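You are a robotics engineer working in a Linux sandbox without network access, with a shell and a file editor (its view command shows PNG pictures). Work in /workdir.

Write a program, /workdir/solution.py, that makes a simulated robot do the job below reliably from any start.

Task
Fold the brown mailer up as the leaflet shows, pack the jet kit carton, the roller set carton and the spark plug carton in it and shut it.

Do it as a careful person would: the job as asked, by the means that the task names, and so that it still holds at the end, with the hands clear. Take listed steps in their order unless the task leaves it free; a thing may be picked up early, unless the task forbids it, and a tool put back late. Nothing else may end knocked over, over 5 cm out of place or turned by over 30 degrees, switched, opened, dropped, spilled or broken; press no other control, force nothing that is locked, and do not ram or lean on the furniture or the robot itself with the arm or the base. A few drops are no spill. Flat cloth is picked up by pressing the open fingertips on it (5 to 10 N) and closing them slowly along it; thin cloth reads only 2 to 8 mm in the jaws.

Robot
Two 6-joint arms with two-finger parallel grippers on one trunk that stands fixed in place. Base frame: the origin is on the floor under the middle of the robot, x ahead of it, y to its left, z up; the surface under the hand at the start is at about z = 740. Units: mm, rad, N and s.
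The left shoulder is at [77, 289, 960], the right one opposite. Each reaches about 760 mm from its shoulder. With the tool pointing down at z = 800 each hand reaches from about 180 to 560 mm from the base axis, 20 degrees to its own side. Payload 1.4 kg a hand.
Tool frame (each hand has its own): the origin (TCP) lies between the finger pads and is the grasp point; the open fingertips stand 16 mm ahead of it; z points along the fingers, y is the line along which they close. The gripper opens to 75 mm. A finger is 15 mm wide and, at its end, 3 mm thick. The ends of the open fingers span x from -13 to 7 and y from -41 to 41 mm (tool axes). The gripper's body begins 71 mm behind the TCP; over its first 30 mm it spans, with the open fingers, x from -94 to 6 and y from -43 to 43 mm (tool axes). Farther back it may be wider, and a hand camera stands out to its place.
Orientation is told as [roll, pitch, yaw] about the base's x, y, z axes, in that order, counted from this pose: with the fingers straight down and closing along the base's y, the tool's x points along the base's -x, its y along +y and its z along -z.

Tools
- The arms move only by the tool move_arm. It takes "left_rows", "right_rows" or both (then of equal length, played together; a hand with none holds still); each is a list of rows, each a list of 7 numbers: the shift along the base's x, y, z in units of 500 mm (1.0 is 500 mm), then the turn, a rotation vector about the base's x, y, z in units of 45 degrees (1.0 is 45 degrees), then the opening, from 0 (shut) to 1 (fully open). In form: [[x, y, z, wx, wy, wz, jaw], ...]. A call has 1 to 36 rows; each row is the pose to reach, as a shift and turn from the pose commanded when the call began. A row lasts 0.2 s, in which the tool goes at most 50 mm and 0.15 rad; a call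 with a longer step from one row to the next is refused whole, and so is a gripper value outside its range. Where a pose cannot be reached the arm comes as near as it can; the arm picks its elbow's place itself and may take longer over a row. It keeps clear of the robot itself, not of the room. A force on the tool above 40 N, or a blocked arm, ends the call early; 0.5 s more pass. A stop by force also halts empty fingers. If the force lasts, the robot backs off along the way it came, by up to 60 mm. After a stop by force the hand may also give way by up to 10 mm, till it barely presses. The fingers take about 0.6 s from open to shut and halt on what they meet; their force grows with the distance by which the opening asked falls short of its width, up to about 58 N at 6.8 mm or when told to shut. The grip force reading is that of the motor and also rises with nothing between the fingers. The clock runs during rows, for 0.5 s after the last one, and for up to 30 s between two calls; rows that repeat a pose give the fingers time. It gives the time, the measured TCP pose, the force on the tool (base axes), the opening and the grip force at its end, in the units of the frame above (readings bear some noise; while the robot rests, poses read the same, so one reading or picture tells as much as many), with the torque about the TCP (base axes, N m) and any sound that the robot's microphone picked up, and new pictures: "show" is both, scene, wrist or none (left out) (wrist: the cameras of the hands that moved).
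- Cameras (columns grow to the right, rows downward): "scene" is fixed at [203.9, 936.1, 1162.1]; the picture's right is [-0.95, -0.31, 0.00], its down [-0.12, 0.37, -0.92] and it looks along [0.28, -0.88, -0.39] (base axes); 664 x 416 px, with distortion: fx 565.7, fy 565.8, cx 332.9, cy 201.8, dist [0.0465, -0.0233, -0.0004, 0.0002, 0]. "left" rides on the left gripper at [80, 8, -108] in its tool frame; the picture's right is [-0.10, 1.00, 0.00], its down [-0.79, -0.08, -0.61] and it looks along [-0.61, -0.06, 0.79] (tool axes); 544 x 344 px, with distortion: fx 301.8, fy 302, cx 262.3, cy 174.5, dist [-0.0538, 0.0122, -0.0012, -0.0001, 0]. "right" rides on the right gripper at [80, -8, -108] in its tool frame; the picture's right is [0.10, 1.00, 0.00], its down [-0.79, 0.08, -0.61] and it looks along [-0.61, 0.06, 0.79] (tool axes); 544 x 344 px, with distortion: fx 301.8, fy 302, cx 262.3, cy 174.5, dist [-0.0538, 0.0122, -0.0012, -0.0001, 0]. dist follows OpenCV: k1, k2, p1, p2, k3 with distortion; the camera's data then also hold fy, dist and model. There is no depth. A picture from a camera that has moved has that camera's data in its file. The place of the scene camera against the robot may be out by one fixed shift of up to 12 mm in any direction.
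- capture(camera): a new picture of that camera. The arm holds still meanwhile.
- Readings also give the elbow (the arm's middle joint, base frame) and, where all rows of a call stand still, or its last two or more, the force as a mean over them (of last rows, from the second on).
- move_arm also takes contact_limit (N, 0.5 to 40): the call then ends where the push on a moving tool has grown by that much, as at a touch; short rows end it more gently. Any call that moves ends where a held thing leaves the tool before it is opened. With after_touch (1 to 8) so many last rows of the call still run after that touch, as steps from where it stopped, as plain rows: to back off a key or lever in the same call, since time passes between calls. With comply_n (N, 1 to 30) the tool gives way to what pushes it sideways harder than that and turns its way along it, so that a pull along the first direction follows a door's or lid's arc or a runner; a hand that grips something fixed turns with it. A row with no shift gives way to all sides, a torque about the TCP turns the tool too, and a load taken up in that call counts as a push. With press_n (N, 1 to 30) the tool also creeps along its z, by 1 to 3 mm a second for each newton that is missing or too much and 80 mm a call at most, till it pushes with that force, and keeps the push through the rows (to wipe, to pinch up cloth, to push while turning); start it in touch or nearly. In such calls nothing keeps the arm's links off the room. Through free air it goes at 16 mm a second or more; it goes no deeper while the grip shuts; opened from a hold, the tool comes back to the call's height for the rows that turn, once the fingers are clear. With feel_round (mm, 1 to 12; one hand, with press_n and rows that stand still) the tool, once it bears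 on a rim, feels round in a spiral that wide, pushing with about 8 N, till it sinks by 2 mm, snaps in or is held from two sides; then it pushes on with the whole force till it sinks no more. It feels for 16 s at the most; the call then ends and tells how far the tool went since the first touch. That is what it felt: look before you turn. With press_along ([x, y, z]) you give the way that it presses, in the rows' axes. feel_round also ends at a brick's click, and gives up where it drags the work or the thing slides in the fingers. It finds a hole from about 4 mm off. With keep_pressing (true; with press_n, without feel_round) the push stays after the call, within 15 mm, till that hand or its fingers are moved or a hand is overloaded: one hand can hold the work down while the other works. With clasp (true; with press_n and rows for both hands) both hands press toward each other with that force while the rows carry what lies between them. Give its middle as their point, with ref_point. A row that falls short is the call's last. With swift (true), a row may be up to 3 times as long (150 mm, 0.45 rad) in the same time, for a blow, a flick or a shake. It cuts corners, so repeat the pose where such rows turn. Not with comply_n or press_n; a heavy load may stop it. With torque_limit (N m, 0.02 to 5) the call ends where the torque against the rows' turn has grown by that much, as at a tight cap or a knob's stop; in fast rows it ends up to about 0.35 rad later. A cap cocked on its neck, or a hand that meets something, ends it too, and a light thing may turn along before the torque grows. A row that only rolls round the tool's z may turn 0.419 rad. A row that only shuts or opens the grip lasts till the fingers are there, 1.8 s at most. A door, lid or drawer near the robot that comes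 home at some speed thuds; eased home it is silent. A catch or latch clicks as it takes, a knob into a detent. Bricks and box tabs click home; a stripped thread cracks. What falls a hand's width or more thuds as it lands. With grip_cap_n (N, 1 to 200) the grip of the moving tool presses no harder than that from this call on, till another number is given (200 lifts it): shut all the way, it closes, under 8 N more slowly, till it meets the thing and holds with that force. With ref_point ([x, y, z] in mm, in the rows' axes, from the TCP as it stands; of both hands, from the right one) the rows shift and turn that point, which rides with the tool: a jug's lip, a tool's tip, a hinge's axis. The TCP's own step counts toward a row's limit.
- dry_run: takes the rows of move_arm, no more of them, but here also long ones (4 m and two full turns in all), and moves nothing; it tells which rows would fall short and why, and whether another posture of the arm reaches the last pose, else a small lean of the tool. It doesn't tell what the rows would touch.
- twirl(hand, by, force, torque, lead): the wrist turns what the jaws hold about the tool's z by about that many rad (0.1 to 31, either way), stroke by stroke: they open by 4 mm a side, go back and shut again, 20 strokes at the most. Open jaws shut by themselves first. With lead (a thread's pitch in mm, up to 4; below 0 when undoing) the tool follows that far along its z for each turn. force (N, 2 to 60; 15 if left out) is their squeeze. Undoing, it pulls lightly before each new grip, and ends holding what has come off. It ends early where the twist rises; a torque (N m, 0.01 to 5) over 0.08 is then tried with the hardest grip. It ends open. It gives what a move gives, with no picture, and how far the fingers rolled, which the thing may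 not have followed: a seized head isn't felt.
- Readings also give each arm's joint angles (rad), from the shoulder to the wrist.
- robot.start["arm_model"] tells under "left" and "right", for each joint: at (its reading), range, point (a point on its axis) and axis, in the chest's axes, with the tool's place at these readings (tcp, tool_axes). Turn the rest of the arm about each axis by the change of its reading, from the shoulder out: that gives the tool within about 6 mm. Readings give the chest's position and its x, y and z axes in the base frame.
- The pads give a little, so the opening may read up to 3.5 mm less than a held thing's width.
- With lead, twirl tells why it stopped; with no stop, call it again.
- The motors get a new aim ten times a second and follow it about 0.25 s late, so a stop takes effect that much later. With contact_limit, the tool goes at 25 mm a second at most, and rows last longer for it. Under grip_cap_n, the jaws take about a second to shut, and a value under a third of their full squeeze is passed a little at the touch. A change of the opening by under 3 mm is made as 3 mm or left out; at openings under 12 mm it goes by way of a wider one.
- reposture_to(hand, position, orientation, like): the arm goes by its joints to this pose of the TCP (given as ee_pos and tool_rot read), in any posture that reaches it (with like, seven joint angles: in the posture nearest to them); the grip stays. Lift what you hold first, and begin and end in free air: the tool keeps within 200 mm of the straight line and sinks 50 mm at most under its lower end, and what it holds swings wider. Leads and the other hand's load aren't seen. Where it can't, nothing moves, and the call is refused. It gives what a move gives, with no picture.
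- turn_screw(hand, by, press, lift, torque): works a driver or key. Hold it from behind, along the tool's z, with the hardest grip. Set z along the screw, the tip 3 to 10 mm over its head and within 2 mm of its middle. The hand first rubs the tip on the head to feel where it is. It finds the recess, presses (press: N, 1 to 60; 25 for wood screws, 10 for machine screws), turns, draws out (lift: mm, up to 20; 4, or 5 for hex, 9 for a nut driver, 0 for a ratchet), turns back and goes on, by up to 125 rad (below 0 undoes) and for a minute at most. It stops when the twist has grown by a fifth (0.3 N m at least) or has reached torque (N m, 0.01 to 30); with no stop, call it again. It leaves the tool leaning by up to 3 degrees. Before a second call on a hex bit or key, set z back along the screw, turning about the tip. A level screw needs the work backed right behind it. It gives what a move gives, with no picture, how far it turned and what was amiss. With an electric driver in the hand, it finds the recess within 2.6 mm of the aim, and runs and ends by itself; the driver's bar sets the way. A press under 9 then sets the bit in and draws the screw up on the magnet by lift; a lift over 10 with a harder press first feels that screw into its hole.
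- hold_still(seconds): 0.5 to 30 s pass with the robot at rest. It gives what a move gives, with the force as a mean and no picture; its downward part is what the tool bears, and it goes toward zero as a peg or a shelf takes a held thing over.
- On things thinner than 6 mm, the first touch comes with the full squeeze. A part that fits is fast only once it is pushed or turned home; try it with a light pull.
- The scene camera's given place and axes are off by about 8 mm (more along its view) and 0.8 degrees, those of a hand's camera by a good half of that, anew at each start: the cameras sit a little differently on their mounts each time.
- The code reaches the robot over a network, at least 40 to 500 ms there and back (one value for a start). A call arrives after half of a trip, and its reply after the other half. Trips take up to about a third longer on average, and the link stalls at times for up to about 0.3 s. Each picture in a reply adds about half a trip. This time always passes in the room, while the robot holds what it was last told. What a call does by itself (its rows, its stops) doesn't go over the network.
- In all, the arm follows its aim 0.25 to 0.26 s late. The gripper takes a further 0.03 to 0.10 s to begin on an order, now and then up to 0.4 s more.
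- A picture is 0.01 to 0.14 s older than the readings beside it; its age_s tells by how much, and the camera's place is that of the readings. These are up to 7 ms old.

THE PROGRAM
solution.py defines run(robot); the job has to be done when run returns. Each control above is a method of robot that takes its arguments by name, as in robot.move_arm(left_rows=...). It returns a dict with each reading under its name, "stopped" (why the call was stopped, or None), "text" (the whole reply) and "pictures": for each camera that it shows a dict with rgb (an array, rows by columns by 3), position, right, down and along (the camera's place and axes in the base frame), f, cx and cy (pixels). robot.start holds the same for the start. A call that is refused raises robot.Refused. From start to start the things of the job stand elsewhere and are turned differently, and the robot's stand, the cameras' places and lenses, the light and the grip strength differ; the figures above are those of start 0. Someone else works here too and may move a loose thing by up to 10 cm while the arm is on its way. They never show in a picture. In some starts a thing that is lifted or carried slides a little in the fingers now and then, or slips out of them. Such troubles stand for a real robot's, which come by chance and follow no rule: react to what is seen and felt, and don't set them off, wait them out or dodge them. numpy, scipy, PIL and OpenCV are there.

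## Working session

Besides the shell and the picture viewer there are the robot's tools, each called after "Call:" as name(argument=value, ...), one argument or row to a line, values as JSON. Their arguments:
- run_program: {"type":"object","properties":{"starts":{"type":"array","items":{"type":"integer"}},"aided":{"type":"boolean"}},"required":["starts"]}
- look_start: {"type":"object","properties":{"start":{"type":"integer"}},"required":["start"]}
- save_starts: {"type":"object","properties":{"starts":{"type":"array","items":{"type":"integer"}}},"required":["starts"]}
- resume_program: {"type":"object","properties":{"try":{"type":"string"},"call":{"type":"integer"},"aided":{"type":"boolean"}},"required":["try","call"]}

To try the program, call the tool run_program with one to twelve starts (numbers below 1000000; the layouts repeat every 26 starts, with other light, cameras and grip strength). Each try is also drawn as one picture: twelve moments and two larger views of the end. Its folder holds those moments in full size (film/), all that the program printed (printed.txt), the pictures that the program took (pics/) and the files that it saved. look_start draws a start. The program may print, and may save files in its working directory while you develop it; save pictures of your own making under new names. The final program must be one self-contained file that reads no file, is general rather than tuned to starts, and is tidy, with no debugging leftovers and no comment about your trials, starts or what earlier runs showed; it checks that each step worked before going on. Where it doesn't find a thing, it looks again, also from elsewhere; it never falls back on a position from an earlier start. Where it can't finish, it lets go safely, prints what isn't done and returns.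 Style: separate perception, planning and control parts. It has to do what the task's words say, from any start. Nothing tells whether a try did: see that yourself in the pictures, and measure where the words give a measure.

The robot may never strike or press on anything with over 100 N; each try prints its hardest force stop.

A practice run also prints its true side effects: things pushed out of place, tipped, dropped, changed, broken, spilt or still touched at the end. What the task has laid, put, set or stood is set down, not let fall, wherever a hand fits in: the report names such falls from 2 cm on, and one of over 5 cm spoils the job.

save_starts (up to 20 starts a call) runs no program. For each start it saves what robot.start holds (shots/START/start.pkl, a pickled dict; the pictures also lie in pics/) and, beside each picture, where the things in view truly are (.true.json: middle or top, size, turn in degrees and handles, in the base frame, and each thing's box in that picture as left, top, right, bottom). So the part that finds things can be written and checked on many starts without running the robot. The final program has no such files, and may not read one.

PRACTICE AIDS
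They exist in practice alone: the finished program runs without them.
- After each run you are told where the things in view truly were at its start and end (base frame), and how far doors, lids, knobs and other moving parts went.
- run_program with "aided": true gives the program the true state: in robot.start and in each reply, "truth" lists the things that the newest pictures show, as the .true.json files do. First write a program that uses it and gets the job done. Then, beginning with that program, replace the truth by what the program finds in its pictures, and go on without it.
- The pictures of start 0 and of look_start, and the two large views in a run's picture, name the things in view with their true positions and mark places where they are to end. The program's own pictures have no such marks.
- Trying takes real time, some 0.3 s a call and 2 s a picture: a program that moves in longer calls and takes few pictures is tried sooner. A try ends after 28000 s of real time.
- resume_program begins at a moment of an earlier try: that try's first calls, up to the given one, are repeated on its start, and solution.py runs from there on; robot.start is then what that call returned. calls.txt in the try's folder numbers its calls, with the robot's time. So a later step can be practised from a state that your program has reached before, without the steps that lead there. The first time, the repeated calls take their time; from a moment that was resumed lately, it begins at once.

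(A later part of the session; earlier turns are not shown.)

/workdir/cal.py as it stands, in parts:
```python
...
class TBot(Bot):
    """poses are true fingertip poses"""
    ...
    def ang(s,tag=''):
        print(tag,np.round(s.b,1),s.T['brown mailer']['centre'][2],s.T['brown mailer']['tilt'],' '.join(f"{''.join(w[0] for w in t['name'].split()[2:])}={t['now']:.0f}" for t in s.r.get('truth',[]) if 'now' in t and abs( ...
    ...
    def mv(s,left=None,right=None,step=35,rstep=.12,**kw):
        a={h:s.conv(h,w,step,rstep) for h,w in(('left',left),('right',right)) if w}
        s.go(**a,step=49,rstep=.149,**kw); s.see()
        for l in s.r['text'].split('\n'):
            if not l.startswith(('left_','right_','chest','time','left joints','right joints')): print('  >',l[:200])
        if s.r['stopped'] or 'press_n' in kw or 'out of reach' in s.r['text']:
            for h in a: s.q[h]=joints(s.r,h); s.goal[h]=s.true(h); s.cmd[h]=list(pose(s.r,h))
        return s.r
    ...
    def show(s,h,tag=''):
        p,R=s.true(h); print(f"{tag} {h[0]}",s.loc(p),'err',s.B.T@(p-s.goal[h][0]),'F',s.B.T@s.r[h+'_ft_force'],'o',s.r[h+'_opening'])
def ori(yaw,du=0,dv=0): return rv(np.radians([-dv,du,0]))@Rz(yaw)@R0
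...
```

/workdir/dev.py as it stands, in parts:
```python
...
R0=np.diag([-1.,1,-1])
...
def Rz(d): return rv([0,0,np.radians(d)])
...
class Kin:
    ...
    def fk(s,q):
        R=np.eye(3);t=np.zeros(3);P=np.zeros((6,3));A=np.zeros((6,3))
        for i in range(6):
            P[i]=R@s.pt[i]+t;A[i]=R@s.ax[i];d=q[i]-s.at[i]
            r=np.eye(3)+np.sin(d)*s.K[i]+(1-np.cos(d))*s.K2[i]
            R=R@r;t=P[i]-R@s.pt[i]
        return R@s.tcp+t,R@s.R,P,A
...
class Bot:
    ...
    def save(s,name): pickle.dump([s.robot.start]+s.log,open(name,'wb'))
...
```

```bash
cd /workdir && cat vis.py && cat cal.py && cat mock.py && cat film.py && cat solution.py
```

```text
from dev import *
from scipy.ndimage import map_coordinates
def arc(c,r,a0,a1,n): return [(c[0]+r*np.cos(a),c[1]+r*np.sin(a)) for a in np.radians(np.linspace(a0,a1,n))]
HALF=arc((-133.7,0),10.3,0,90,5)+[(-133.7,100),(-132,100),(-129.8,131.8),(-116,156.8),(-68.4,156.8),(-65,151.7),(-62.5,152),(-63,176.3),(-59,176.3),(-55.9,253),(-44,253.2),(-43,255.3),(-21,255.3),(-20,253.1),(20,253.1),(21,255.3),(43,255.3),(44,253.2),(55.9,253),(59,176.3),(63,176.3),(62.5,152),(65,151.7),(68.4,156.8),(116,156.8),(129.8,131.8),(132,100),(137.5,100),(143.1,115.4),(154,129.7),(169,143.3),(186.8,155.5),(224.5,155.5),(246.7,94),(254,92),(254,87.7),(301.3,87.2),(311.1,83.1),(317.7,76.3),(320.5,66.9),(320.5,0)]
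def outline(H=None):
    H=np.array(HALF if H is None else H); return np.vstack([H,H[-2:0:-1]*[1,-1]])
SLOTS=[np.array([(a*32-12.5,b*96.5-2),(a*32-12.5,b*96.5+2),(a*32+12.5,b*96.5+2),(a*32+12.5,b*96.5-2)])[::-1] for a in(1,-1) for b in(1,-1)]
def samples(poly,step=4,margin=2):
    P=[];N=[];I=[]
    for i,(a,b) in enumerate(zip(poly,np.roll(poly,-1,0))):
        L=np.linalg.norm(b-a)
        if L<2*margin+1: continue
        t=(b-a)/L; s=np.linspace(margin,L-margin,max(2,int(L/step)))
        P+=list(a+s[:,None]*t);N+=[(-t[1],t[0])]*len(s);I+=[(i,x/L) for x in s]
    return np.array(P),np.array(N),np.array(I)
def brown(c):
    im=c['rgb'].astype('f4'); return im[...,0]-im[...,2]
def brownmask(c):
    im=cv2.GaussianBlur(c['rgb'].astype('f4'),(0,0),1.2)+8
    return (im[...,0]/im[...,2]>1.28)&(im[...,0]/im[...,1]>1.07)
def coarse(c,s=4.):
    X,Y=np.meshgrid(np.arange(-200,1100,s),np.arange(-800,800,s),indexing='ij')
    uv,z,r=proj(np.dstack([X,Y,np.full_like(X,743)]),c)
    im=cv2.GaussianBlur(c['rgb'].astype('f4'),(0,0),1.2)
    m=brownmask(c); sc=np.where(m,1.,np.where(im.max(2)<75,0,-1.)).astype('f4')
    g=cv2.remap(sc,uv[...,0].astype('f4'),uv[...,1].astype('f4'),cv2.INTER_LINEAR); g[(z<0)|(r>2)]=0
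    best=(-1e9,)
    n=int(360/s)
    for a in np.arange(-100,100,3):
        o=outline()@Rz(a)[:2,:2].T
        t=np.zeros((2*n+1,2*n+1),'u1'); cv2.fillPoly(t,[np.round(o[:,::-1]/s+n).astype('i4')],1)
        t=2*t.astype('f4')-cv2.dilate(t,np.ones((11,11)))
        res=cv2.matchTemplate(g,t,cv2.TM_CCORR); _,mx,_,loc=cv2.minMaxLoc(res)
        if mx>best[0]: best=(mx,-200+(loc[1]+n)*s,-800+(loc[0]+n)*s,a)
    return best
def edges(c,p,R,P,N,reach,F=None):
    F=cv2.GaussianBlur(brown(c),(0,0),.7) if F is None else F
    P3=np.c_[P,np.full(len(P),3.)]; T=np.c_[N[:,1],-N[:,0],0*N[:,0]]
    uv,z,r=proj(P3,c,p,R); t=proj(P3+T,c,p,R)[0]-uv; n=np.c_[t[:,1],-t[:,0]]; n/=np.linalg.norm(n,axis=1)[:,None]
    o=proj(P3+np.c_[N,0*N[:,0]],c,p,R)[0]-uv; n*=np.sign((o*n).sum(1))[:,None]
    h,w=F.shape; ok=(z>20)&(r<2)&(uv[:,0]>4)&(uv[:,0]<w-5)&(uv[:,1]>4)&(uv[:,1]<h-5)
    s=np.arange(-reach-1.5,reach+1.51,.5); Q=uv[:,None]+s[None,:,None]*n[:,None]
    pr=map_coordinates(F,[Q[...,1],Q[...,0]],order=1,mode='nearest')
    g=pr[:,:-4]-pr[:,4:]; k=np.clip(g.argmax(1),1,g.shape[1]-2); i=np.arange(len(k))
    a,b,d=g[i,k-1],g[i,k],g[i,k+1]; off=s[k+2]+.5*np.clip(.5*(a-d)/np.minimum(a-2*b+d,-1e-3),-1,1)
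    ok&=(b>12)&(b>=a)&(b>=d)
    E=uv+off[:,None]*n
    out=E+4*n; lum=map_coordinates(cv2.GaussianBlur(c['rgb'][...,1].astype('f4'),(0,0),1),[out[:,1],out[:,0]],order=1,mode='nearest')
    return ok,E,n,P3,lum,(b*np.linalg.norm(t,axis=1))
def fitcam(c,p,R,H=None,reaches=(25,18,12,8,5,3,2),prior=(30,.15)):
    P,N,I=samples(outline(H)); p0,Q0=p.copy(),R.copy(); F=cv2.GaussianBlur(brown(c),(0,0),.7)
    for reach in reaches:
        ok,E,n,P3,lum,_=edges(c,p,R,P,N,reach,F)
        if ok.sum()<20: return p,R,dict(n=0,rms=9)
        E,n,P3=E[ok],n[ok],P3[ok]
        f=lambda x:((proj(P3,c,p+x[:3],rv(x[3:])@R)[0]-E)*n).sum(1)
        for it in range(4):
            e=f(np.zeros(6)); D=np.diag([1e-2]*3+[1e-4]*3); Jm=np.array([(f(d)-e)/d.sum() for d in D]).T
            sc=max(.35,reach/5); w=1/(1+(e/sc)**2)**2/sc**2/4
            W=np.diag([1/prior[0]**2]*3+[1/prior[1]**2]*3)
            A=Jm.T@(w[:,None]*Jm); x=-np.linalg.solve(A+W,Jm.T@(w*e)+W@np.r_[p-p0,lg(R@Q0.T)])
            p=p+x[:3];R=rv(x[3:])@R
    good=np.abs(e)<1
    return p,R,dict(n=int(good.sum()),tot=int(ok.sum()),rms=float(np.sqrt(np.mean(e[good]**2))),info=A,I=I[ok][good],E=E[good],nrm=n[good],P=P3[good],e=e[good])
def findcam(c,b=None):
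    if b is None: b=coarse(c)[1:]
    B=Rz(b[2]); o=np.array([b[0],b[1],740])
    return fitcam(c,B.T@(c['position']-o),B.T@camR(c))
def draw(c,p,R,polys,k=2):
    im=cv2.resize(c['rgb'][:,:,::-1],None,fx=k,fy=k,interpolation=cv2.INTER_CUBIC)
    for o in polys:
        if o.shape[1]==2: o=np.c_[o,np.full(len(o),3.)]
        o=np.vstack([np.linspace(a,b,8) for a,b in zip(o,np.roll(o,-1,0))]); uv,z,r=proj(o,c,p,R); g=(z>10)&(r<2)
        uv=((uv+.5)*k-.5)*16
        for i in range(len(o)-1):
            if g[i] and g[i+1]: cv2.line(im,tuple(uv[i].astype(int)),tuple(uv[i+1].astype(int)),(0,0,255),1,cv2.LINE_AA,4)
    return im
def truth(i):
    T={}
    for c in ['scene','left','right']:
        for t in json.load(open(f'/workdir/shots/{i}/pics/000_{c}.true.json'))['things']: T[t['name']]=t
    return T
import json
def blankpose(things):
    m=[t for t in things if t['name']=='brown mailer'][0]; c=np.array(m['centre'][:2]); a=m['yaw']+90
    num=0
    for t in things:
        if 'pivot' in t and ('outer' in t['name']): 
            d=np.array(t['pivot'][:2])-c; num+=(d[1]-1j*d[0])*(1 if 'left' in t['name'] else -1)
    if num: a=(a+np.degrees(np.angle(num)))/2
    return c[0],c[1],a
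from vis import *
from scipy.optimize import least_squares
def solve(start,D,b):
    K={h:Kin(start,h) for h in SH}; M={}
    for h in SH:

        ms=[(s['pose'][1].T@(s['cam'][0]-s['pose'][0]),s['pose'][1].T@s['cam'][1]) for s in D[h]]
        M[h]=(np.mean([m[0] for m in ms],0),Rot.from_matrix([m[1] for m in ms]).mean().as_matrix())
        for s in D[h]: s['L']=np.linalg.cholesky(np.linalg.inv(np.linalg.inv(s['info'])*4+np.diag([.7**2]*3+[.003**2]*3))).T
    def f(x):
        B=Rz(b[2]+x[0]); o=np.array([b[0]+x[1],b[1]+x[2],740+x[3]]); r=[]
        for h,y in zip(SH,(x[4:16],x[16:28])):
            for s in D[h]:
                p,R,_,_=K[h].fk(s['q']+np.radians(y[6:])); cp=p+R@(M[h][0]+y[:3]); cR=R@rv(np.radians(y[3:6]))@M[h][1]
                r+=list(s['L']@np.r_[B.T@(cp-o)-s['p'],lg(B.T@cR@s['R'].T)])
        return np.r_[r,x/np.r_[.3,.5,.5,.3,([4]*3+[.5]*3+[1.5]*3+[3]*3)*2]]
    x=least_squares(f,np.zeros(28)).x
    return {h:dict(off=np.radians(y[6:]),cp=M[h][0]+y[:3],cR=rv(np.radians(y[3:6]))@M[h][1]) for h,y in zip(SH,(x[4:16],x[16:28]))}
KP=np.array([80,80,80,10,10,10.])
class TBot(Bot):
    """poses are true fingertip poses"""
    TIP=np.array([0,0,16.])
    def __init__(s,robot,n):
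        super().__init__(robot)
        s.C,st=pickle.load(open(f'/workdir/tmp/cal{n}.pkl','rb')); s.K={h:Kin(st,h) for h in SH}
        s.tip={h:s.TIP.copy() for h in SH}; s.F={h:np.zeros(3) for h in SH}; s.q={h:joints(s.r,h) for h in SH}; s.goal={h:s.true(h) for h in SH}
        s.T={}; s.see()
    def see(s):
        for t in s.r.get('truth',[]): s.T[t['name'].replace('brown mailer ','')]=t
        if 'truth' in s.r and any(t['name']=='brown mailer' for t in s.r['truth']):
            b=blankpose(s.r['truth']); s.b=b; s.B=Rz(b[2]); s.o=np.array([b[0],b[1],740])
    def ang(s,tag=''):
        print(tag,np.round(s.b,1),s.T['brown mailer']['centre'][2],s.T['brown mailer']['tilt'],' '.join(f"{''.join(w[0] for w in t['name'].split()[2:])}={t['now']:.0f}" for t in s.r.get('truth',[]) if 'now' in t and abs(t['now'])>.6))
    def true(s,h,r=None):
        p,R,_,_=s.K[h].fk(joints(r or s.r,h)+s.C[h]['off']); return p+R@s.tip[h],R
    def cam(s,h,r=None):
        p,R,_,_=s.K[h].fk(joints(r or s.r,h)+s.C[h]['off']); return p+R@s.C[h]['cp'],R@s.C[h]['cR']
    def use(s,h,x=0,y=0,z=16):
        t=np.array([x,y,z],float); p,R=s.goal[h]; s.goal[h]=(p+R@(t-s.tip[h]),R); s.tip[h]=t
    def W(s,p): return s.o+s.B@np.array(p,float)
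    def loc(s,p): return s.B.T@(p-s.o)
    def conv(s,h,wps,step,rstep):
        out=[]; F=s.F[h]; p,R=s.goal[h]; q=s.q[h]+s.C[h]['off']; j=s.jaw[h]; k=s.K[h]
        for w in wps:
            P=np.array(w[0],float) if w[0] is not None else p; Q=w[1] if len(w)>1 and w[1] is not None else R; j=w[2] if len(w)>2 else j
            G=np.array(w[3],float) if len(w)>3 else np.zeros(3)
            d=lg(Q@R.T); n=max(1,int(np.ceil(max(np.linalg.norm(P-p)/step,np.linalg.norm(d)/rstep,np.linalg.norm(G-F)/3))))
            for i in range(1,n+1):
                r=rv(d*i/n)@R; x=p+(P-p)*i/n; q,e=k.ik(x-r@s.tip[h],r,q)
                _,_,PP,A=k.fk(q); dq=np.cross(A,x-PP)@(F+(G-F)*i/n)/1000/KP
                qq=np.clip(q-s.C[h]['off']+dq,k.rng[:,0]+.02,k.rng[:,1]-.02)
                if e>3 or np.abs(qq-q+s.C[h]['off']-dq).max()>.01: print('IK!',h,P,round(e,1),q)
                out.append((*k.fk(qq)[:2],j))
            p,R,F=P,Q,G
        s.goal[h]=(p,R); s.q[h]=qq; s.F[h]=F
        return out
    def mv(s,left=None,right=None,step=35,rstep=.12,**kw):
        a={h:s.conv(h,w,step,rstep) for h,w in(('left',left),('right',right)) if w}
        s.go(**a,step=49,rstep=.149,**kw); s.see()
        for l in s.r['text'].split('\n'):
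            if not l.startswith(('left_','right_','chest','time','left joints','right joints')): print('  >',l[:200])
        if s.r['stopped'] or 'press_n' in kw or 'out of reach' in s.r['text']:
            for h in a: s.q[h]=joints(s.r,h); s.goal[h]=s.true(h); s.cmd[h]=list(pose(s.r,h))
        return s.r
    def fine(s,h,n=2,w=(1,1,1),**kw):
        """remove the servo's standing error; shifts the command bookkeeping"""
        for _ in range(n):
            p,R=s.true(h); e=(s.goal[h][0]-p)*w; d=lg(s.goal[h][1]@R.T)
            if np.linalg.norm(e)<.8: break
            c=s.cmd[h]; s.cmd[h]=[c[0]-e,rv(-d)@c[1]]; s.go(**{h:[(c[0],c[1])]},**kw)
    def show(s,h,tag=''):
        p,R=s.true(h); print(f"{tag} {h[0]}",s.loc(p),'err',s.B.T@(p-s.goal[h][0]),'F',s.B.T@s.r[h+'_ft_force'],'o',s.r[h+'_opening'])
def ori(yaw,du=0,dv=0): return rv(np.radians([-dv,du,0]))@Rz(yaw)@R0
if __name__=='__main__':
    for run,D in pickle.load(open('tmp/cal.pkl','rb')).items():
        C=solve(D['start'],D,D['b']); print(C); pickle.dump((C,D['start']),open(f"tmp/cal{run.split('start')[1]}.pkl",'wb'))
        for h in SH: print(np.array([np.r_[s['pose'][0]-s['cmd'][0],np.degrees(lg(s['pose'][1]@s['cmd'][1].T))] for s in D[h]])[:7].round(1).tolist())
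"""kinematics-only stand-in: python3 mock.py RUN [CALL]"""
import sys,copy
from dev import *
class Mock:
    class Refused(Exception): pass
    def __init__(s,start,first):
        s.start=start; s.r=dict(start); s.K={h:Kin(first,h) for h in SH}; s.c={h:pose(start,h) for h in SH}; s.n=0
    def move_arm(s,left_rows=None,right_rows=None,**kw):
        r=dict(s.r); r['text']=''; r['stopped']=None; s.n+=1
        for h,rows in(('left',left_rows),('right',right_rows)):
            if not rows: continue
            assert 1<=len(rows)<=36
            p0,Q0=s.c[h]; q=joints(r,h); pp,RR=p0,Q0
            for w in rows:
                p=p0+500*np.array(w[:3]); R=rv(np.array(w[3:6])*np.pi/4)@Q0
                assert np.linalg.norm(p-pp)<=50 and np.linalg.norm(lg(R@RR.T))<=.15 and 0<=w[6]<=1
                q,e=s.K[h].ik(p,R,q); pp,RR=p,R
                if e>3: r['text']+=f'{h} MOCK out of reach {e:.0f} {q}\n'
            s.c[h]=(p,R); r[h+'_ee_pos']=p; r[h+'_tool_rot']=Rot.from_matrix(R@R0).as_euler('xyz')
            r[h+'_joint angles']=np.insert(q,2,0); r[h+'_opening']=75*w[6]
        r['time']+=.5+.2*len(left_rows or right_rows); s.r=r; return r
    def capture(s,camera): return s.r
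    def hold_still(s,seconds): return s.r
if __name__=='__main__':
    import runpy,io,contextlib
    L=pickle.load(open(f'runs/{sys.argv[1]}/log.pkl','rb')); st=L[int(sys.argv[2]) if len(sys.argv)>2 else 0]
    first=L[0] if 'arm_model' in L[0] else pickle.load(open(f"shots/{sys.argv[1].split('start')[1]}/start.pkl",'rb'))
    m=Mock(st,first); f=io.StringIO(); os.chdir('tmp')
    with contextlib.redirect_stdout(f): runpy.run_path('../solution.py')['run'](m)
    print('\n'.join([l for l in f.getvalue().split('\n') if 'IK!' in l or 'MOCK' in l][:12])); print('mock ok',m.n,'calls')
import sys,glob,cv2,numpy as np,pickle
# film.py RUN [idx,...] [crop x0,y0,x1,y1] [scale] : montage of film frames;  RUN:cam for program pictures
run=sys.argv[1]
if ':' in run:
    run,cam=run.split(':'); fs=sorted(sum([glob.glob(f'runs/{run}/pics/*_{c}.png') for c in cam.split(',')],[]))
else: fs=sorted(glob.glob(f'runs/{run}/film/*.png'))
idx=[int(i) for i in sys.argv[2].split(',')] if len(sys.argv)>2 and sys.argv[2]!='all' else range(len(fs))
ims=[]
for i in idx:
    im=cv2.imread(fs[i])
    if len(sys.argv)>3 and sys.argv[3]!='-':
        a=list(map(int,sys.argv[3].split(','))); im=im[a[1]:a[3],a[0]:a[2]]
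    k=float(sys.argv[4]) if len(sys.argv)>4 else 1
    im=cv2.resize(im,None,fx=k,fy=k,interpolation=cv2.INTER_CUBIC if k>1 else cv2.INTER_AREA)
    if ims: im=cv2.resize(im,ims[0].shape[1::-1])
    cv2.putText(im,fs[i].split('/')[-1][:-4],(3,14),0,.5,(0,0,255),1); ims.append(im)
n=max(1,min(len(ims),1700//ims[0].shape[1]))
while len(ims)%n: ims.append(0*ims[0])
cv2.imwrite('tmp/a.png',np.vstack([np.hstack(ims[i:i+n]) for i in range(0,len(ims),n)]))
import sys; sys.path.insert(0,'/workdir')
from cal import *
def run(robot):
    b=TBot(robot,6); W=lambda *p:b.o+b.B@np.array(p,float); B=b.B
    b.use('right',0,-37.5)
    now=lambda:b.T['right back ear']['now']
    def go(a,step=15,**kw):
        a0=go.a; go.a=a
        b.mv(right=[(W(92,-100-45*np.cos(a_)-2*np.sin(a_),45*np.sin(a_)-2*np.cos(a_)+1),B@ori(0,0,-50),1) for a_ in np.radians(np.linspace(a0,a,6)[1:])],step=step,**kw); return now()
    go.a=10
    for top in(120,160):
      for t in(0,0,0,2,4,8,16,30,60,120):
        m=go(top)
        for k in range(int(np.ceil(t/30))): b.r=robot.hold_still(seconds=min(t,30))
        print((t,m,go(40)),end=' ')
      print()
    b.save('log.pkl')
```

View /workdir/start0/pics/000_scene.png

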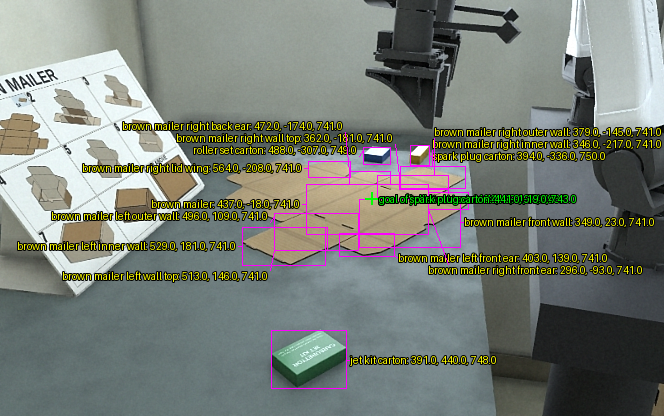

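```bash
cd /workdir && ls runs runs/013* runs/013*/film runs/004_start6 tmp pics; cat shots/6/pics/000_scene.true.json | head -c 5000
```

```text
pics:

runs:
003_start6
004_start3
004_start6
005_start6
006_start6
007_start6
008_start6
009_start6
010_start6
011_start6
012_start6
013_start6

runs/004_start6:
calls.txt
film
film.png
log.pkl
pics
printed.txt
solution.py

runs/013_start6:
calls.txt
film
film.png
log.pkl
pics
printed.txt
solution.py

runs/013_start6/film:
00_0s.png
01_19s.png
02_27s.png
03_46s.png
04_76s.png
05_175s.png
06_239s.png
07_318s.png
08_369s.png
09_472s.png
10_538s.png
11_602s.png

tmp:
a.png
cal.pkl
cal3.pkl
cal6.pkl
fits.pkl
leaf.png
log.pkl
m_left.png
m_right.png
m_scene.png
mosaic.py
t1.py
t2.py
t3.py
t4.py
t5.py
t6.py
t7.py
t8.py
top.png
{"time_s": 0.0, "things": [{"name": "brown mailer", "centre": [373.0, 85.0, 741.0], "size": [206.0, 123.0, 3.0], "yaw": -98.0, "tilt": 0, "foot_top_z": [740.0, 743.0], "box": [330, 245, 464, 299]}, {"name": "jet kit carton", "centre": [424.0, 412.0, 748.0], "size": [70.0, 46.0, 17.0], "yaw": 46.0, "tilt": 0, "foot_top_z": [740.0, 757.0], "box": [213, 320, 278, 358]}, {"name": "brown mailer inside", "top": [377.0, 85.0, 743.0], "size": [162.0, 96.0], "yaw": -98.0}, {"name": "roller set carton", "centre": [499.0, -298.0, 749.0], "size": [62.0, 44.0, 19.0], "yaw": 95.0, "tilt": 0, "foot_top_z": [740.0, 759.0], "box": [405, 197, 432, 213]}, {"name": "spark plug carton", "centre": [353.0, -313.0, 750.0], "size": [84.0, 24.0, 21.0], "yaw": 102.0, "tilt": 0, "foot_top_z": [740.0, 761.0], "box": [476, 202, 492, 222]}, {"name": "brown mailer right inner wall", "centre": [344.0, -132.0, 741.0], "handles": [[340.0, -160.0, 741.0]], "moves": "turns", "axis": [-0.99, 0.13, 0.0], "pivot": [349.0, -96.0, 741.0], "now": 0.0,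 "shut_open": [90.0, 0.0], "box": [424, 227, 496, 248]}, {"name": "brown mailer front wall", "centre": [276.0, 98.0, 741.0], "moves": "turns", "axis": [0.13, 0.99, 0.0], "pivot": [312.0, 94.0, 741.0], "now": 0.0, "shut_open": [90.0, 0.0], "box": [398, 260, 494, 312]}, {"name": "brown mailer right wall top", "centre": [349.0, -93.0, 741.0], "moves": "turns", "axis": [-0.99, 0.13, 0.0], "pivot": [350.0, -89.0, 741.0], "now": 0.0, "shut_open": [90.0, 0.0], "box": [423, 235, 482, 249]}, {"name": "brown mailer right outer wall", "centre": [355.0, -53.0, 741.0], "moves": "turns", "axis": [-0.99, 0.13, 0.0], "pivot": [359.0, -17.0, 741.0], "now": 0.0, "shut_open": [90.0, 0.0], "box": [401, 236, 483, 260]}, {"name": "brown mailer right front ear", "centre": [260.0, -28.0, 741.0], "handles": [[261.0, -50.0, 741.0]], "moves": "turns", "axis": [-0.99, 0.13, 0.0], "pivot": [262.0, 0.0, 741.0], "now": -0.0, "shut_open": [90.0, 0.0], "box": [464, 252, 503, 267]}, {"name": "brown mailer left front ear", "centre": [295.0, 225.0, 741.0], "handles": [[301.0, 246.0, 741.0]], "moves": "turns", "axis": [0.99, -0.13, 0.0], "pivot": [289.0, 198.0, 741.0], "now": -0.0, "shut_open": [90.0, 0.0], "box": [379, 297, 443, 323]}, {"name": "brown mailer left outer wall", "centre": [392.0, 224.0, 741.0], "moves": "turns", "axis": [0.99, -0.13, 0.0], "pivot": [387.0, 188.0, 741.0], "now": 0.0, "shut_open": [90.0, 0.0], "box": [297, 277, 397, 317]}, {"name": "brown mailer right back ear", "centre": [452.0, -54.0, 741.0], "handles": [[445.0, -75.0, 741.0]], "moves": "turns", "axis": [-0.99, 0.13, 0.0], "pivot": [458.0, -27.0, 741.0], "now": 0.0, "shut_open": [90.0, 0.0], "box": [368, 232, 413, 246]}, {"name": "brown mailer back wall", "centre": [471.0, 72.0, 741.0], "moves": "turns", "axis": [-0.13, -0.99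, 0.0], "pivot": [434.0, 77.0, 741.0], "now": -0.0, "shut_open": [90.0, 0.0], "box": [296, 237, 399, 277]}, {"name": "brown mailer left wall top", "centre": [397.0, 264.0, 741.0], "moves": "turns", "axis": [0.99, -0.13, 0.0], "pivot": [397.0, 260.0, 741.0], "now": 0.0, "shut_open": [90.0, 0.0], "box": [297, 292, 365, 316]}, {"name": "brown mailer left back ear", "centre": [486.0, 199.0, 741.0], "handles": [[485.0, 221.0, 741.0]], "moves": "turns", "axis": [0.99, -0.13, 0.0], "pivot": [485.0, 171.0, 741.0], "now": 0.0, "shut_open": [90.0, 0.0], "box": [279, 266, 329, 288]}]}
```

View /workdir/tmp/leaf.png

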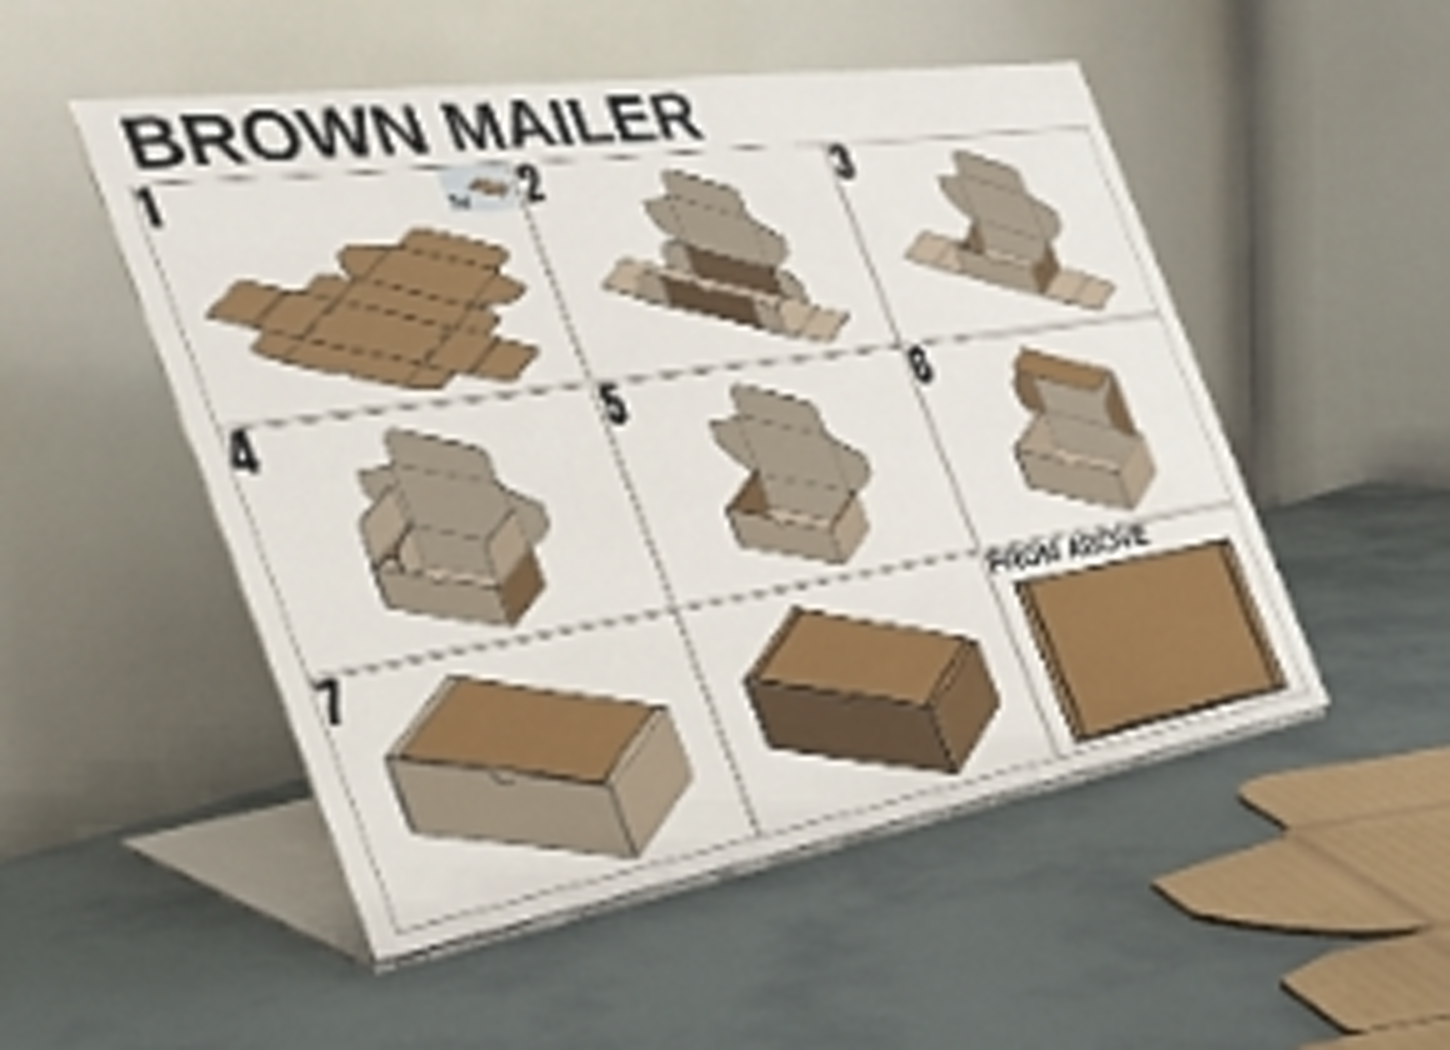

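View /workdir/runs/011_start6/film.png

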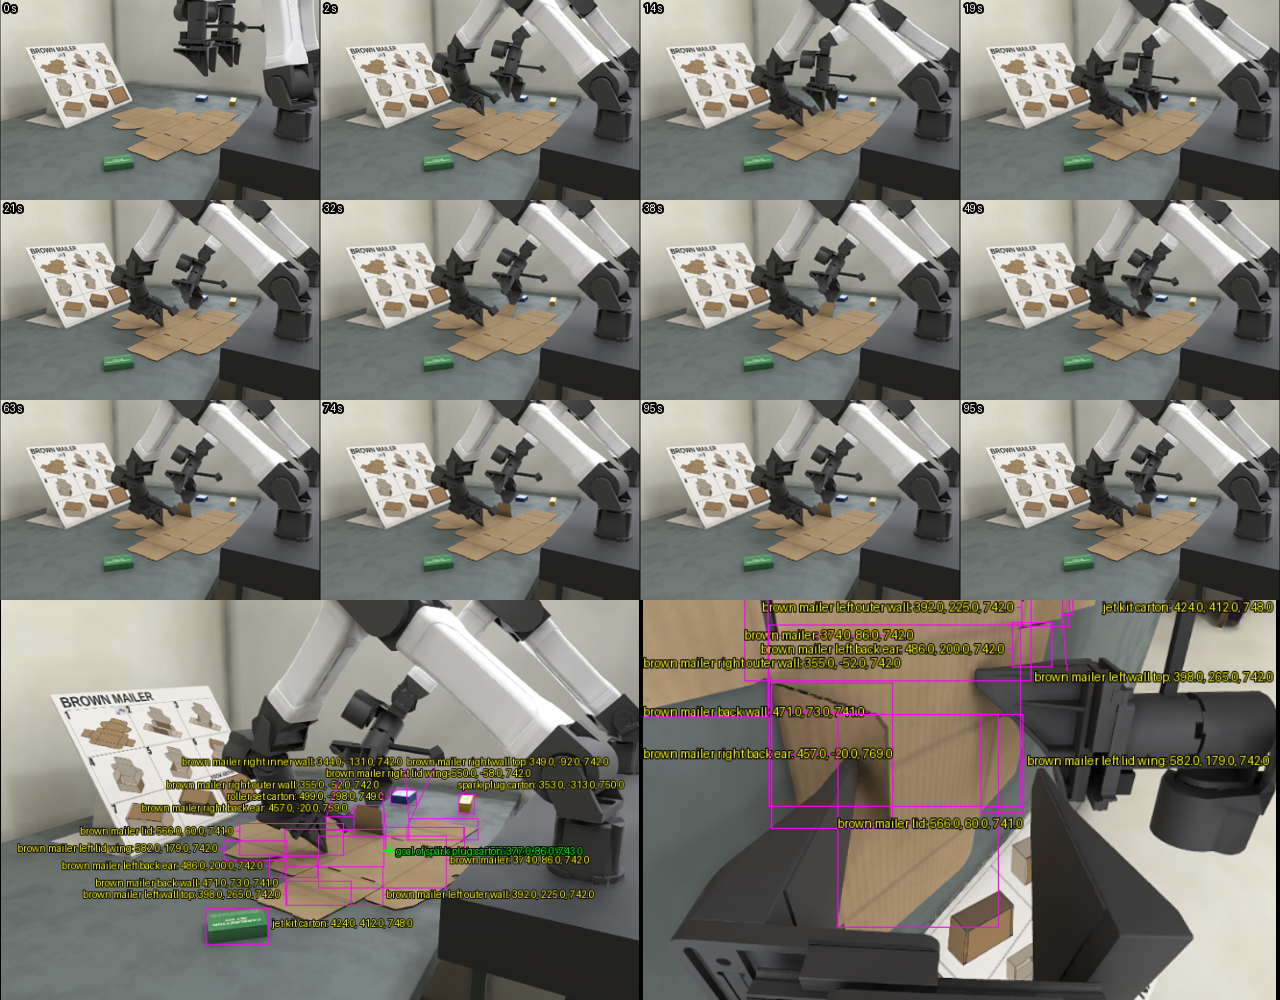

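```bash
cd /workdir && cat tmp/t5.py | head -30; python3 -c "
from dev import *
st=pickle.load(open('shots/6/start.pkl','rb'))
print(st.keys())
k=Kin(st,'right'); print(k.at,k.rng.T); 
q=np.zeros(6); p,R,P,A=k.fk(q); print(p,R,P,A,sep='\n')
q=k.at; p,R,P,A=k.fk(q); print(p,R,P,A,sep='\n')
"; python3 -c "import mujoco" ; pip list 2>/dev/null | head -40
```

```text
import sys; sys.path.insert(0,'/workdir')
from cal import *
L=pickle.load(open('runs/006_start6/log.pkl','rb'))
class F: start=L[0]
b=TBot(F,6)
rs=[r for r in L[1:] if r.get('pictures')]
ims=[]
for r in rs:
    p,R=b.true('left',r); cp,cR=b.cam('right',r); c=r['pictures']['right']
    print(b.true('left',r)[0],cp)
    ims.append(c['rgb'][:,:,::-1])
cv2.imwrite('tmp/a.png',cv2.resize(np.vstack([np.hstack(ims[:2]),np.hstack(ims[2:4])]),None,fx=1.5,fy=1.5,interpolation=cv2.INTER_CUBIC))
dict_keys(['stopped', 'text', 'time', 'left_ee_pos', 'left_tool_rot', 'left_ft_force', 'left_ft_torque', 'left_opening', 'left_grip_force', 'left_joint angles', 'left_elbow', 'right_ee_pos', 'right_tool_rot', 'right_ft_force', 'right_ft_torque', 'right_opening', 'right_grip_force', 'right_joint angles', 'right_elbow', 'chest position', 'chest axes', 'pictures', 'arm_model'])
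[0.53 0.26 1.64 1.24 1.57 0.53] [[-2.58 -1.54  0.03 -1.54  0.03 -2.06]
 [ 3.02  2.06  3.05  1.54  3.11  2.06]]
[  64.03 -133.84 1542.88]
[[ 1. -0.  0.]
 [-0.  0.  1.]
 [-0. -1.  0.]]
[[  60.1  -300.1   919.1 ]
 [  80.1  -300.04  960.  ]
 [  80.1  -300.04 1223.95]
 [  20.03 -300.04 1468.95]
 [ -19.47 -300.14 1542.99]
 [  20.05 -264.89 1542.92]]
[[ 0.  0.  1.]
 [ 0.  1.  0.]
 [ 0.  1. -0.]
 [ 0.  1. -0.]
 [ 1. -0. -0.]
 [ 0.  1.  0.]]
[ 307.6 -127.6  952.5]
[[-1.  0. -0.]
 [ 0.  1.  0.]
 [ 0.  0. -1.]]
[[  60.1 -300.1  919.1]
 [  77.3 -289.9  960. ]
 [ 135.7 -255.5 1215.1]
 [ 352.2 -128.  1192.7]
 [ 386.2 -108.1 1118.6]
 [ 352.  -128.  1083.4]]
[[ 0.    0.    1.  ]
 [-0.51  0.86  0.  ]
 [-0.51  0.86  0.  ]
 [-0.51  0.86  0.  ]
 [-0.86 -0.51  0.  ]
 [-0.    0.   -1.  ]]
```

View /workdir/tmp/top.png

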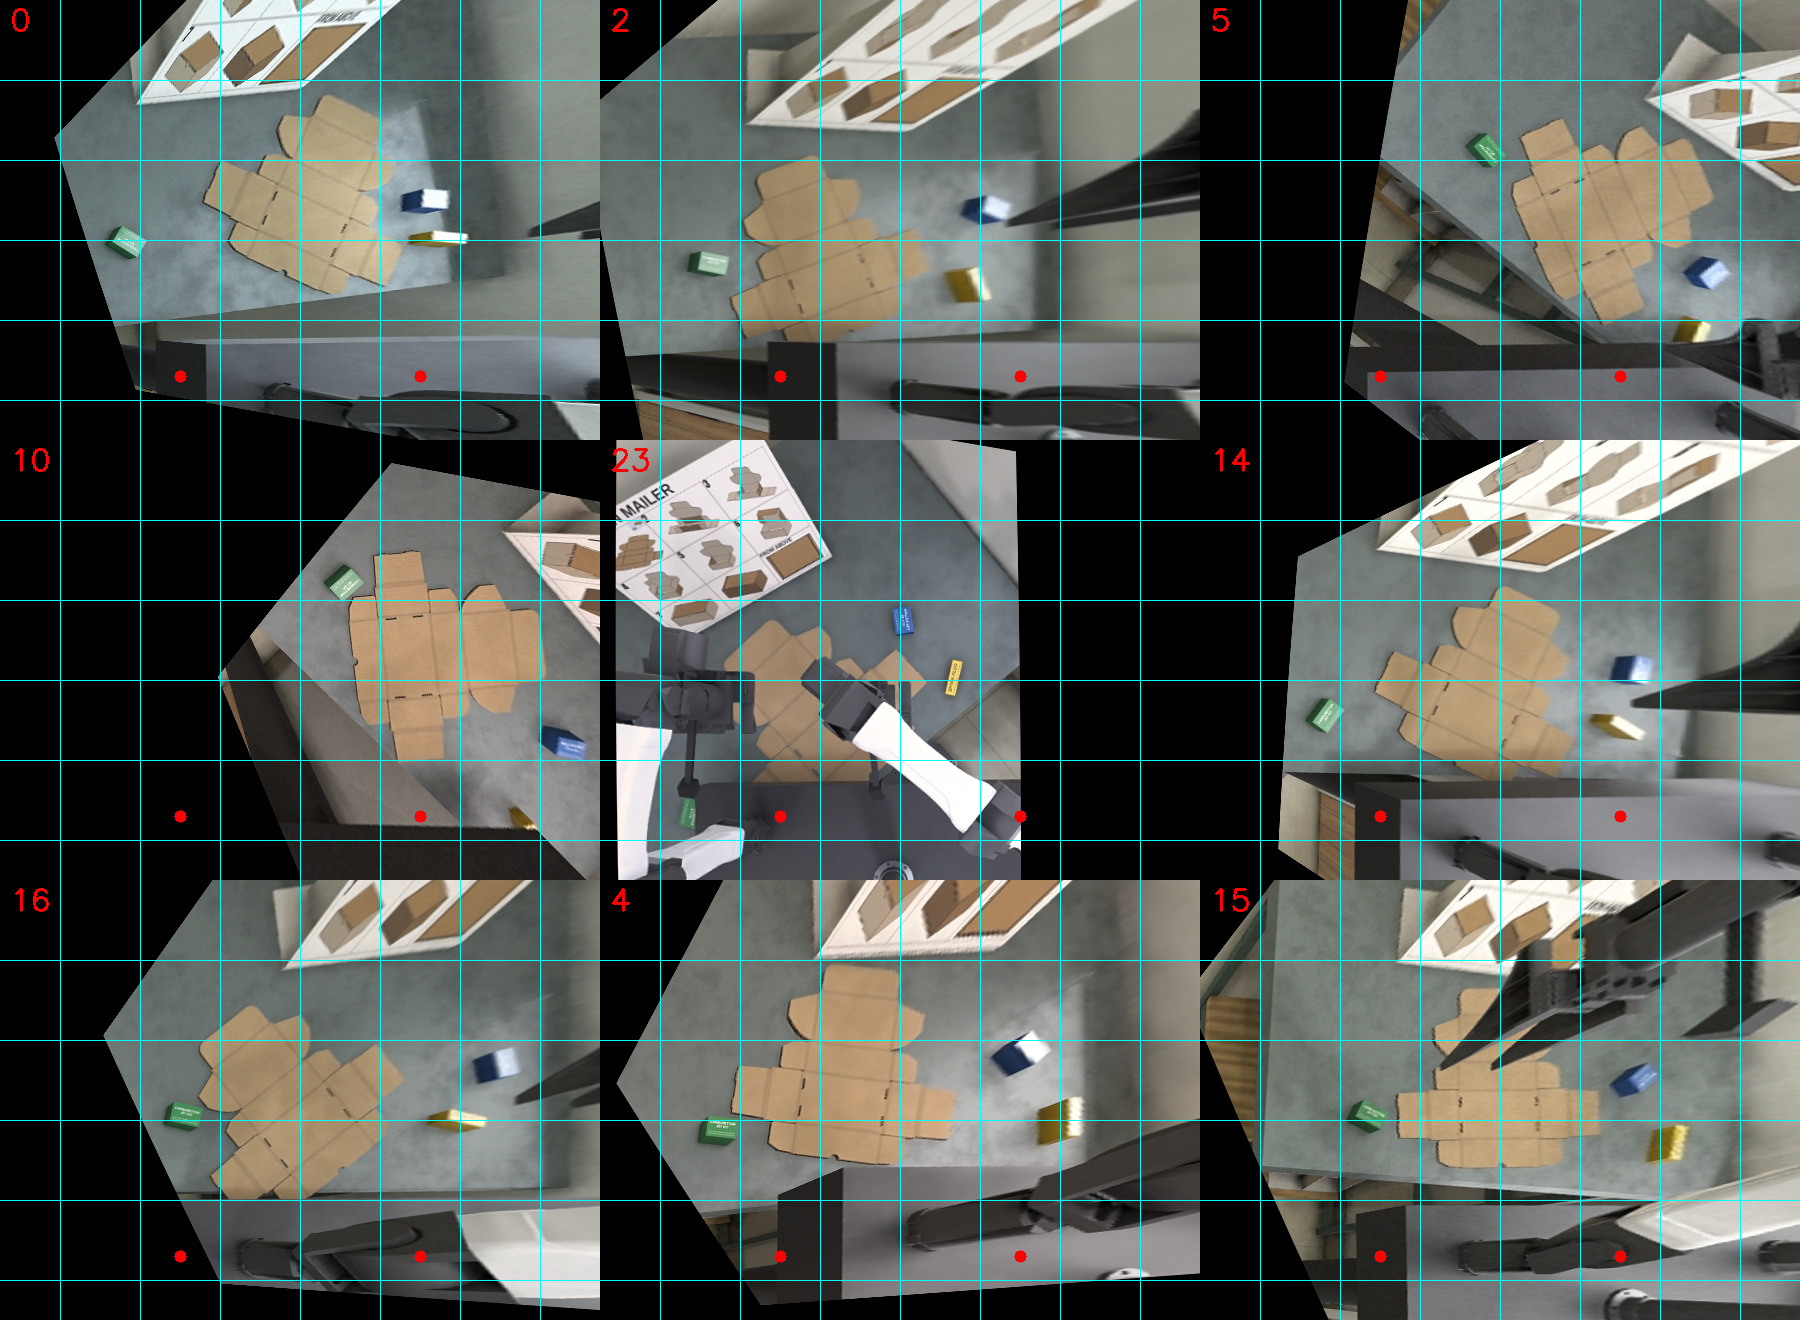

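```bash
cd /workdir && python3 tmp/t5.py && cat runs/006_start6/solution.py | head -30
```

```text
[399.82  60.68 900.7 ] [ 388.39 -252.97  968.05]
[399.72  59.63 900.51] [ 388.39 -252.97  968.05]
[399.26  59.09 898.11] [ 388.26 -252.98  968.04]
[399.43  59.43 897.46] [ 388.39 -252.97  968.05]
import sys; sys.path.insert(0,'/workdir')
from cal import *
def run(robot):
    b=TBot(robot,6)
    h='right'; P=np.array([330,-215,740.])
    def touch(R,tag,jaw=0):
        b.mv(right=[(P+[0,0,25],R,jaw)]); b.fine(h,1)
        b.mv(right=[(P+[0,0,-6],R),(None,)],step=8); p,Q=b.true(h)
        print(tag,'n',Q.T@[0,0,-1],'h %.1f'%(p[2]-740),'F',b.r['right_ft_force'])
        b.mv(right=[(P+[0,0,25],R)])
    touch(R0,'0')
    for a in(-35,-20,-10,10,20): touch(Ry(a)@R0,f'pitch{a}')
    for a in(-60,-45,-30,-15,15,30,45): touch(Rx(a)@R0,f'roll{a}')
    touch(R0,'open',1)
    # photos of the left gripper
    b.mv(left=[([400,60,900],Rz(-90)@R0,1)],right=[([380,-120,900],Rz(90)@Ry(-30)@R0,1)],show='both')
    b.mv(left=[(None,None,0),(None,),(None,)],right=[(None,)],show='both')
    b.mv(left=[(None,R0,0)],right=[(None,)],show='both')
    b.mv(left=[(None,Rz(45)@R0,1)],right=[(None,)],show='both')
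    b.save('log.pkl')
```

View /workdir/tmp/a.png

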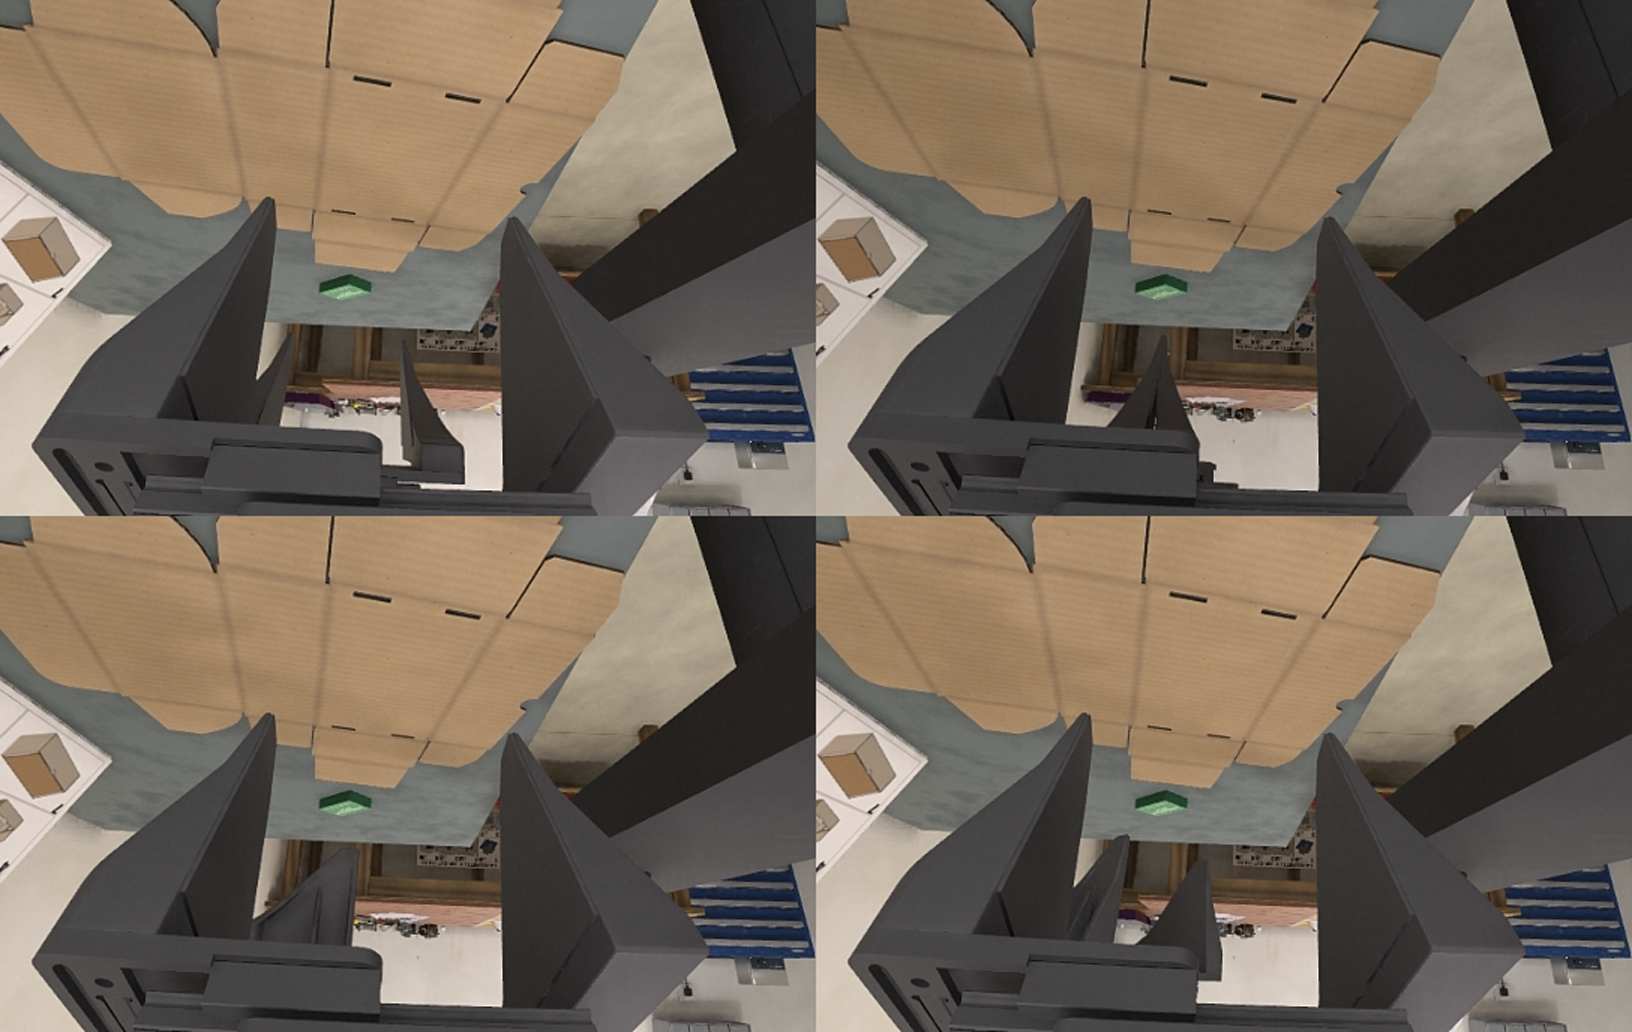

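```bash
cd /workdir && cat > solution.py <<'EOF'
import sys; sys.path.insert(0,'/workdir')
from cal import *
def run(robot):
    b=TBot(robot,6)
    P=np.array([300,560,900.])
    b.mv(left=[([350,350,930],R0,1),(P,Rz(0)@R0,1)],show='scene')
    b.mv(left=[(P,Rz(90)@R0,1)],show='scene')
    b.mv(left=[(P,Rz(90)@R0,0),(None,),(None,)],show='scene')
    b.mv(left=[([350,350,930],R0,0)])
    # drag
    B,o=b.B.copy(),b.o.copy(); b.ang('a')
    def wp(B,o,s,z,f=0): return (o+B@[0,s*150,z],B@ori(0,0,s*15),0,[0,0,-f])
    b.mv(left=[wp(B,o,1,30)],right=[wp(B,o,-1,30)])
    b.mv(left=[wp(B,o,1,2),wp(B,o,1,1,5)],right=[wp(B,o,-1,2),wp(B,o,-1,1,5)],step=10); b.show('left'); b.show('right')
    o2=np.array([400,20,740.])
    b.mv(left=[wp(Rz(0),o2,1,1,5)],right=[wp(Rz(0),o2,-1,1,5)],step=8,show='scene'); b.ang('b'); b.show('left'); b.show('right')
    b.mv(left=[wp(Rz(25),o2,1,1,5)],right=[wp(Rz(25),o2,-1,1,5)],step=8); b.ang('c')
    b.mv(left=[wp(Rz(0),o2,1,1,5)],right=[wp(Rz(0),o2,-1,1,5)],step=8); b.ang('d')
    b.mv(left=[wp(Rz(0),o2,1,80)],right=[wp(Rz(0),o2,-1,80)],show='both'); b.ang('e')
    b.save('log.pkl')
EOF
python3 mock.py 004_start6
```

```text
mock ok 10 calls
```

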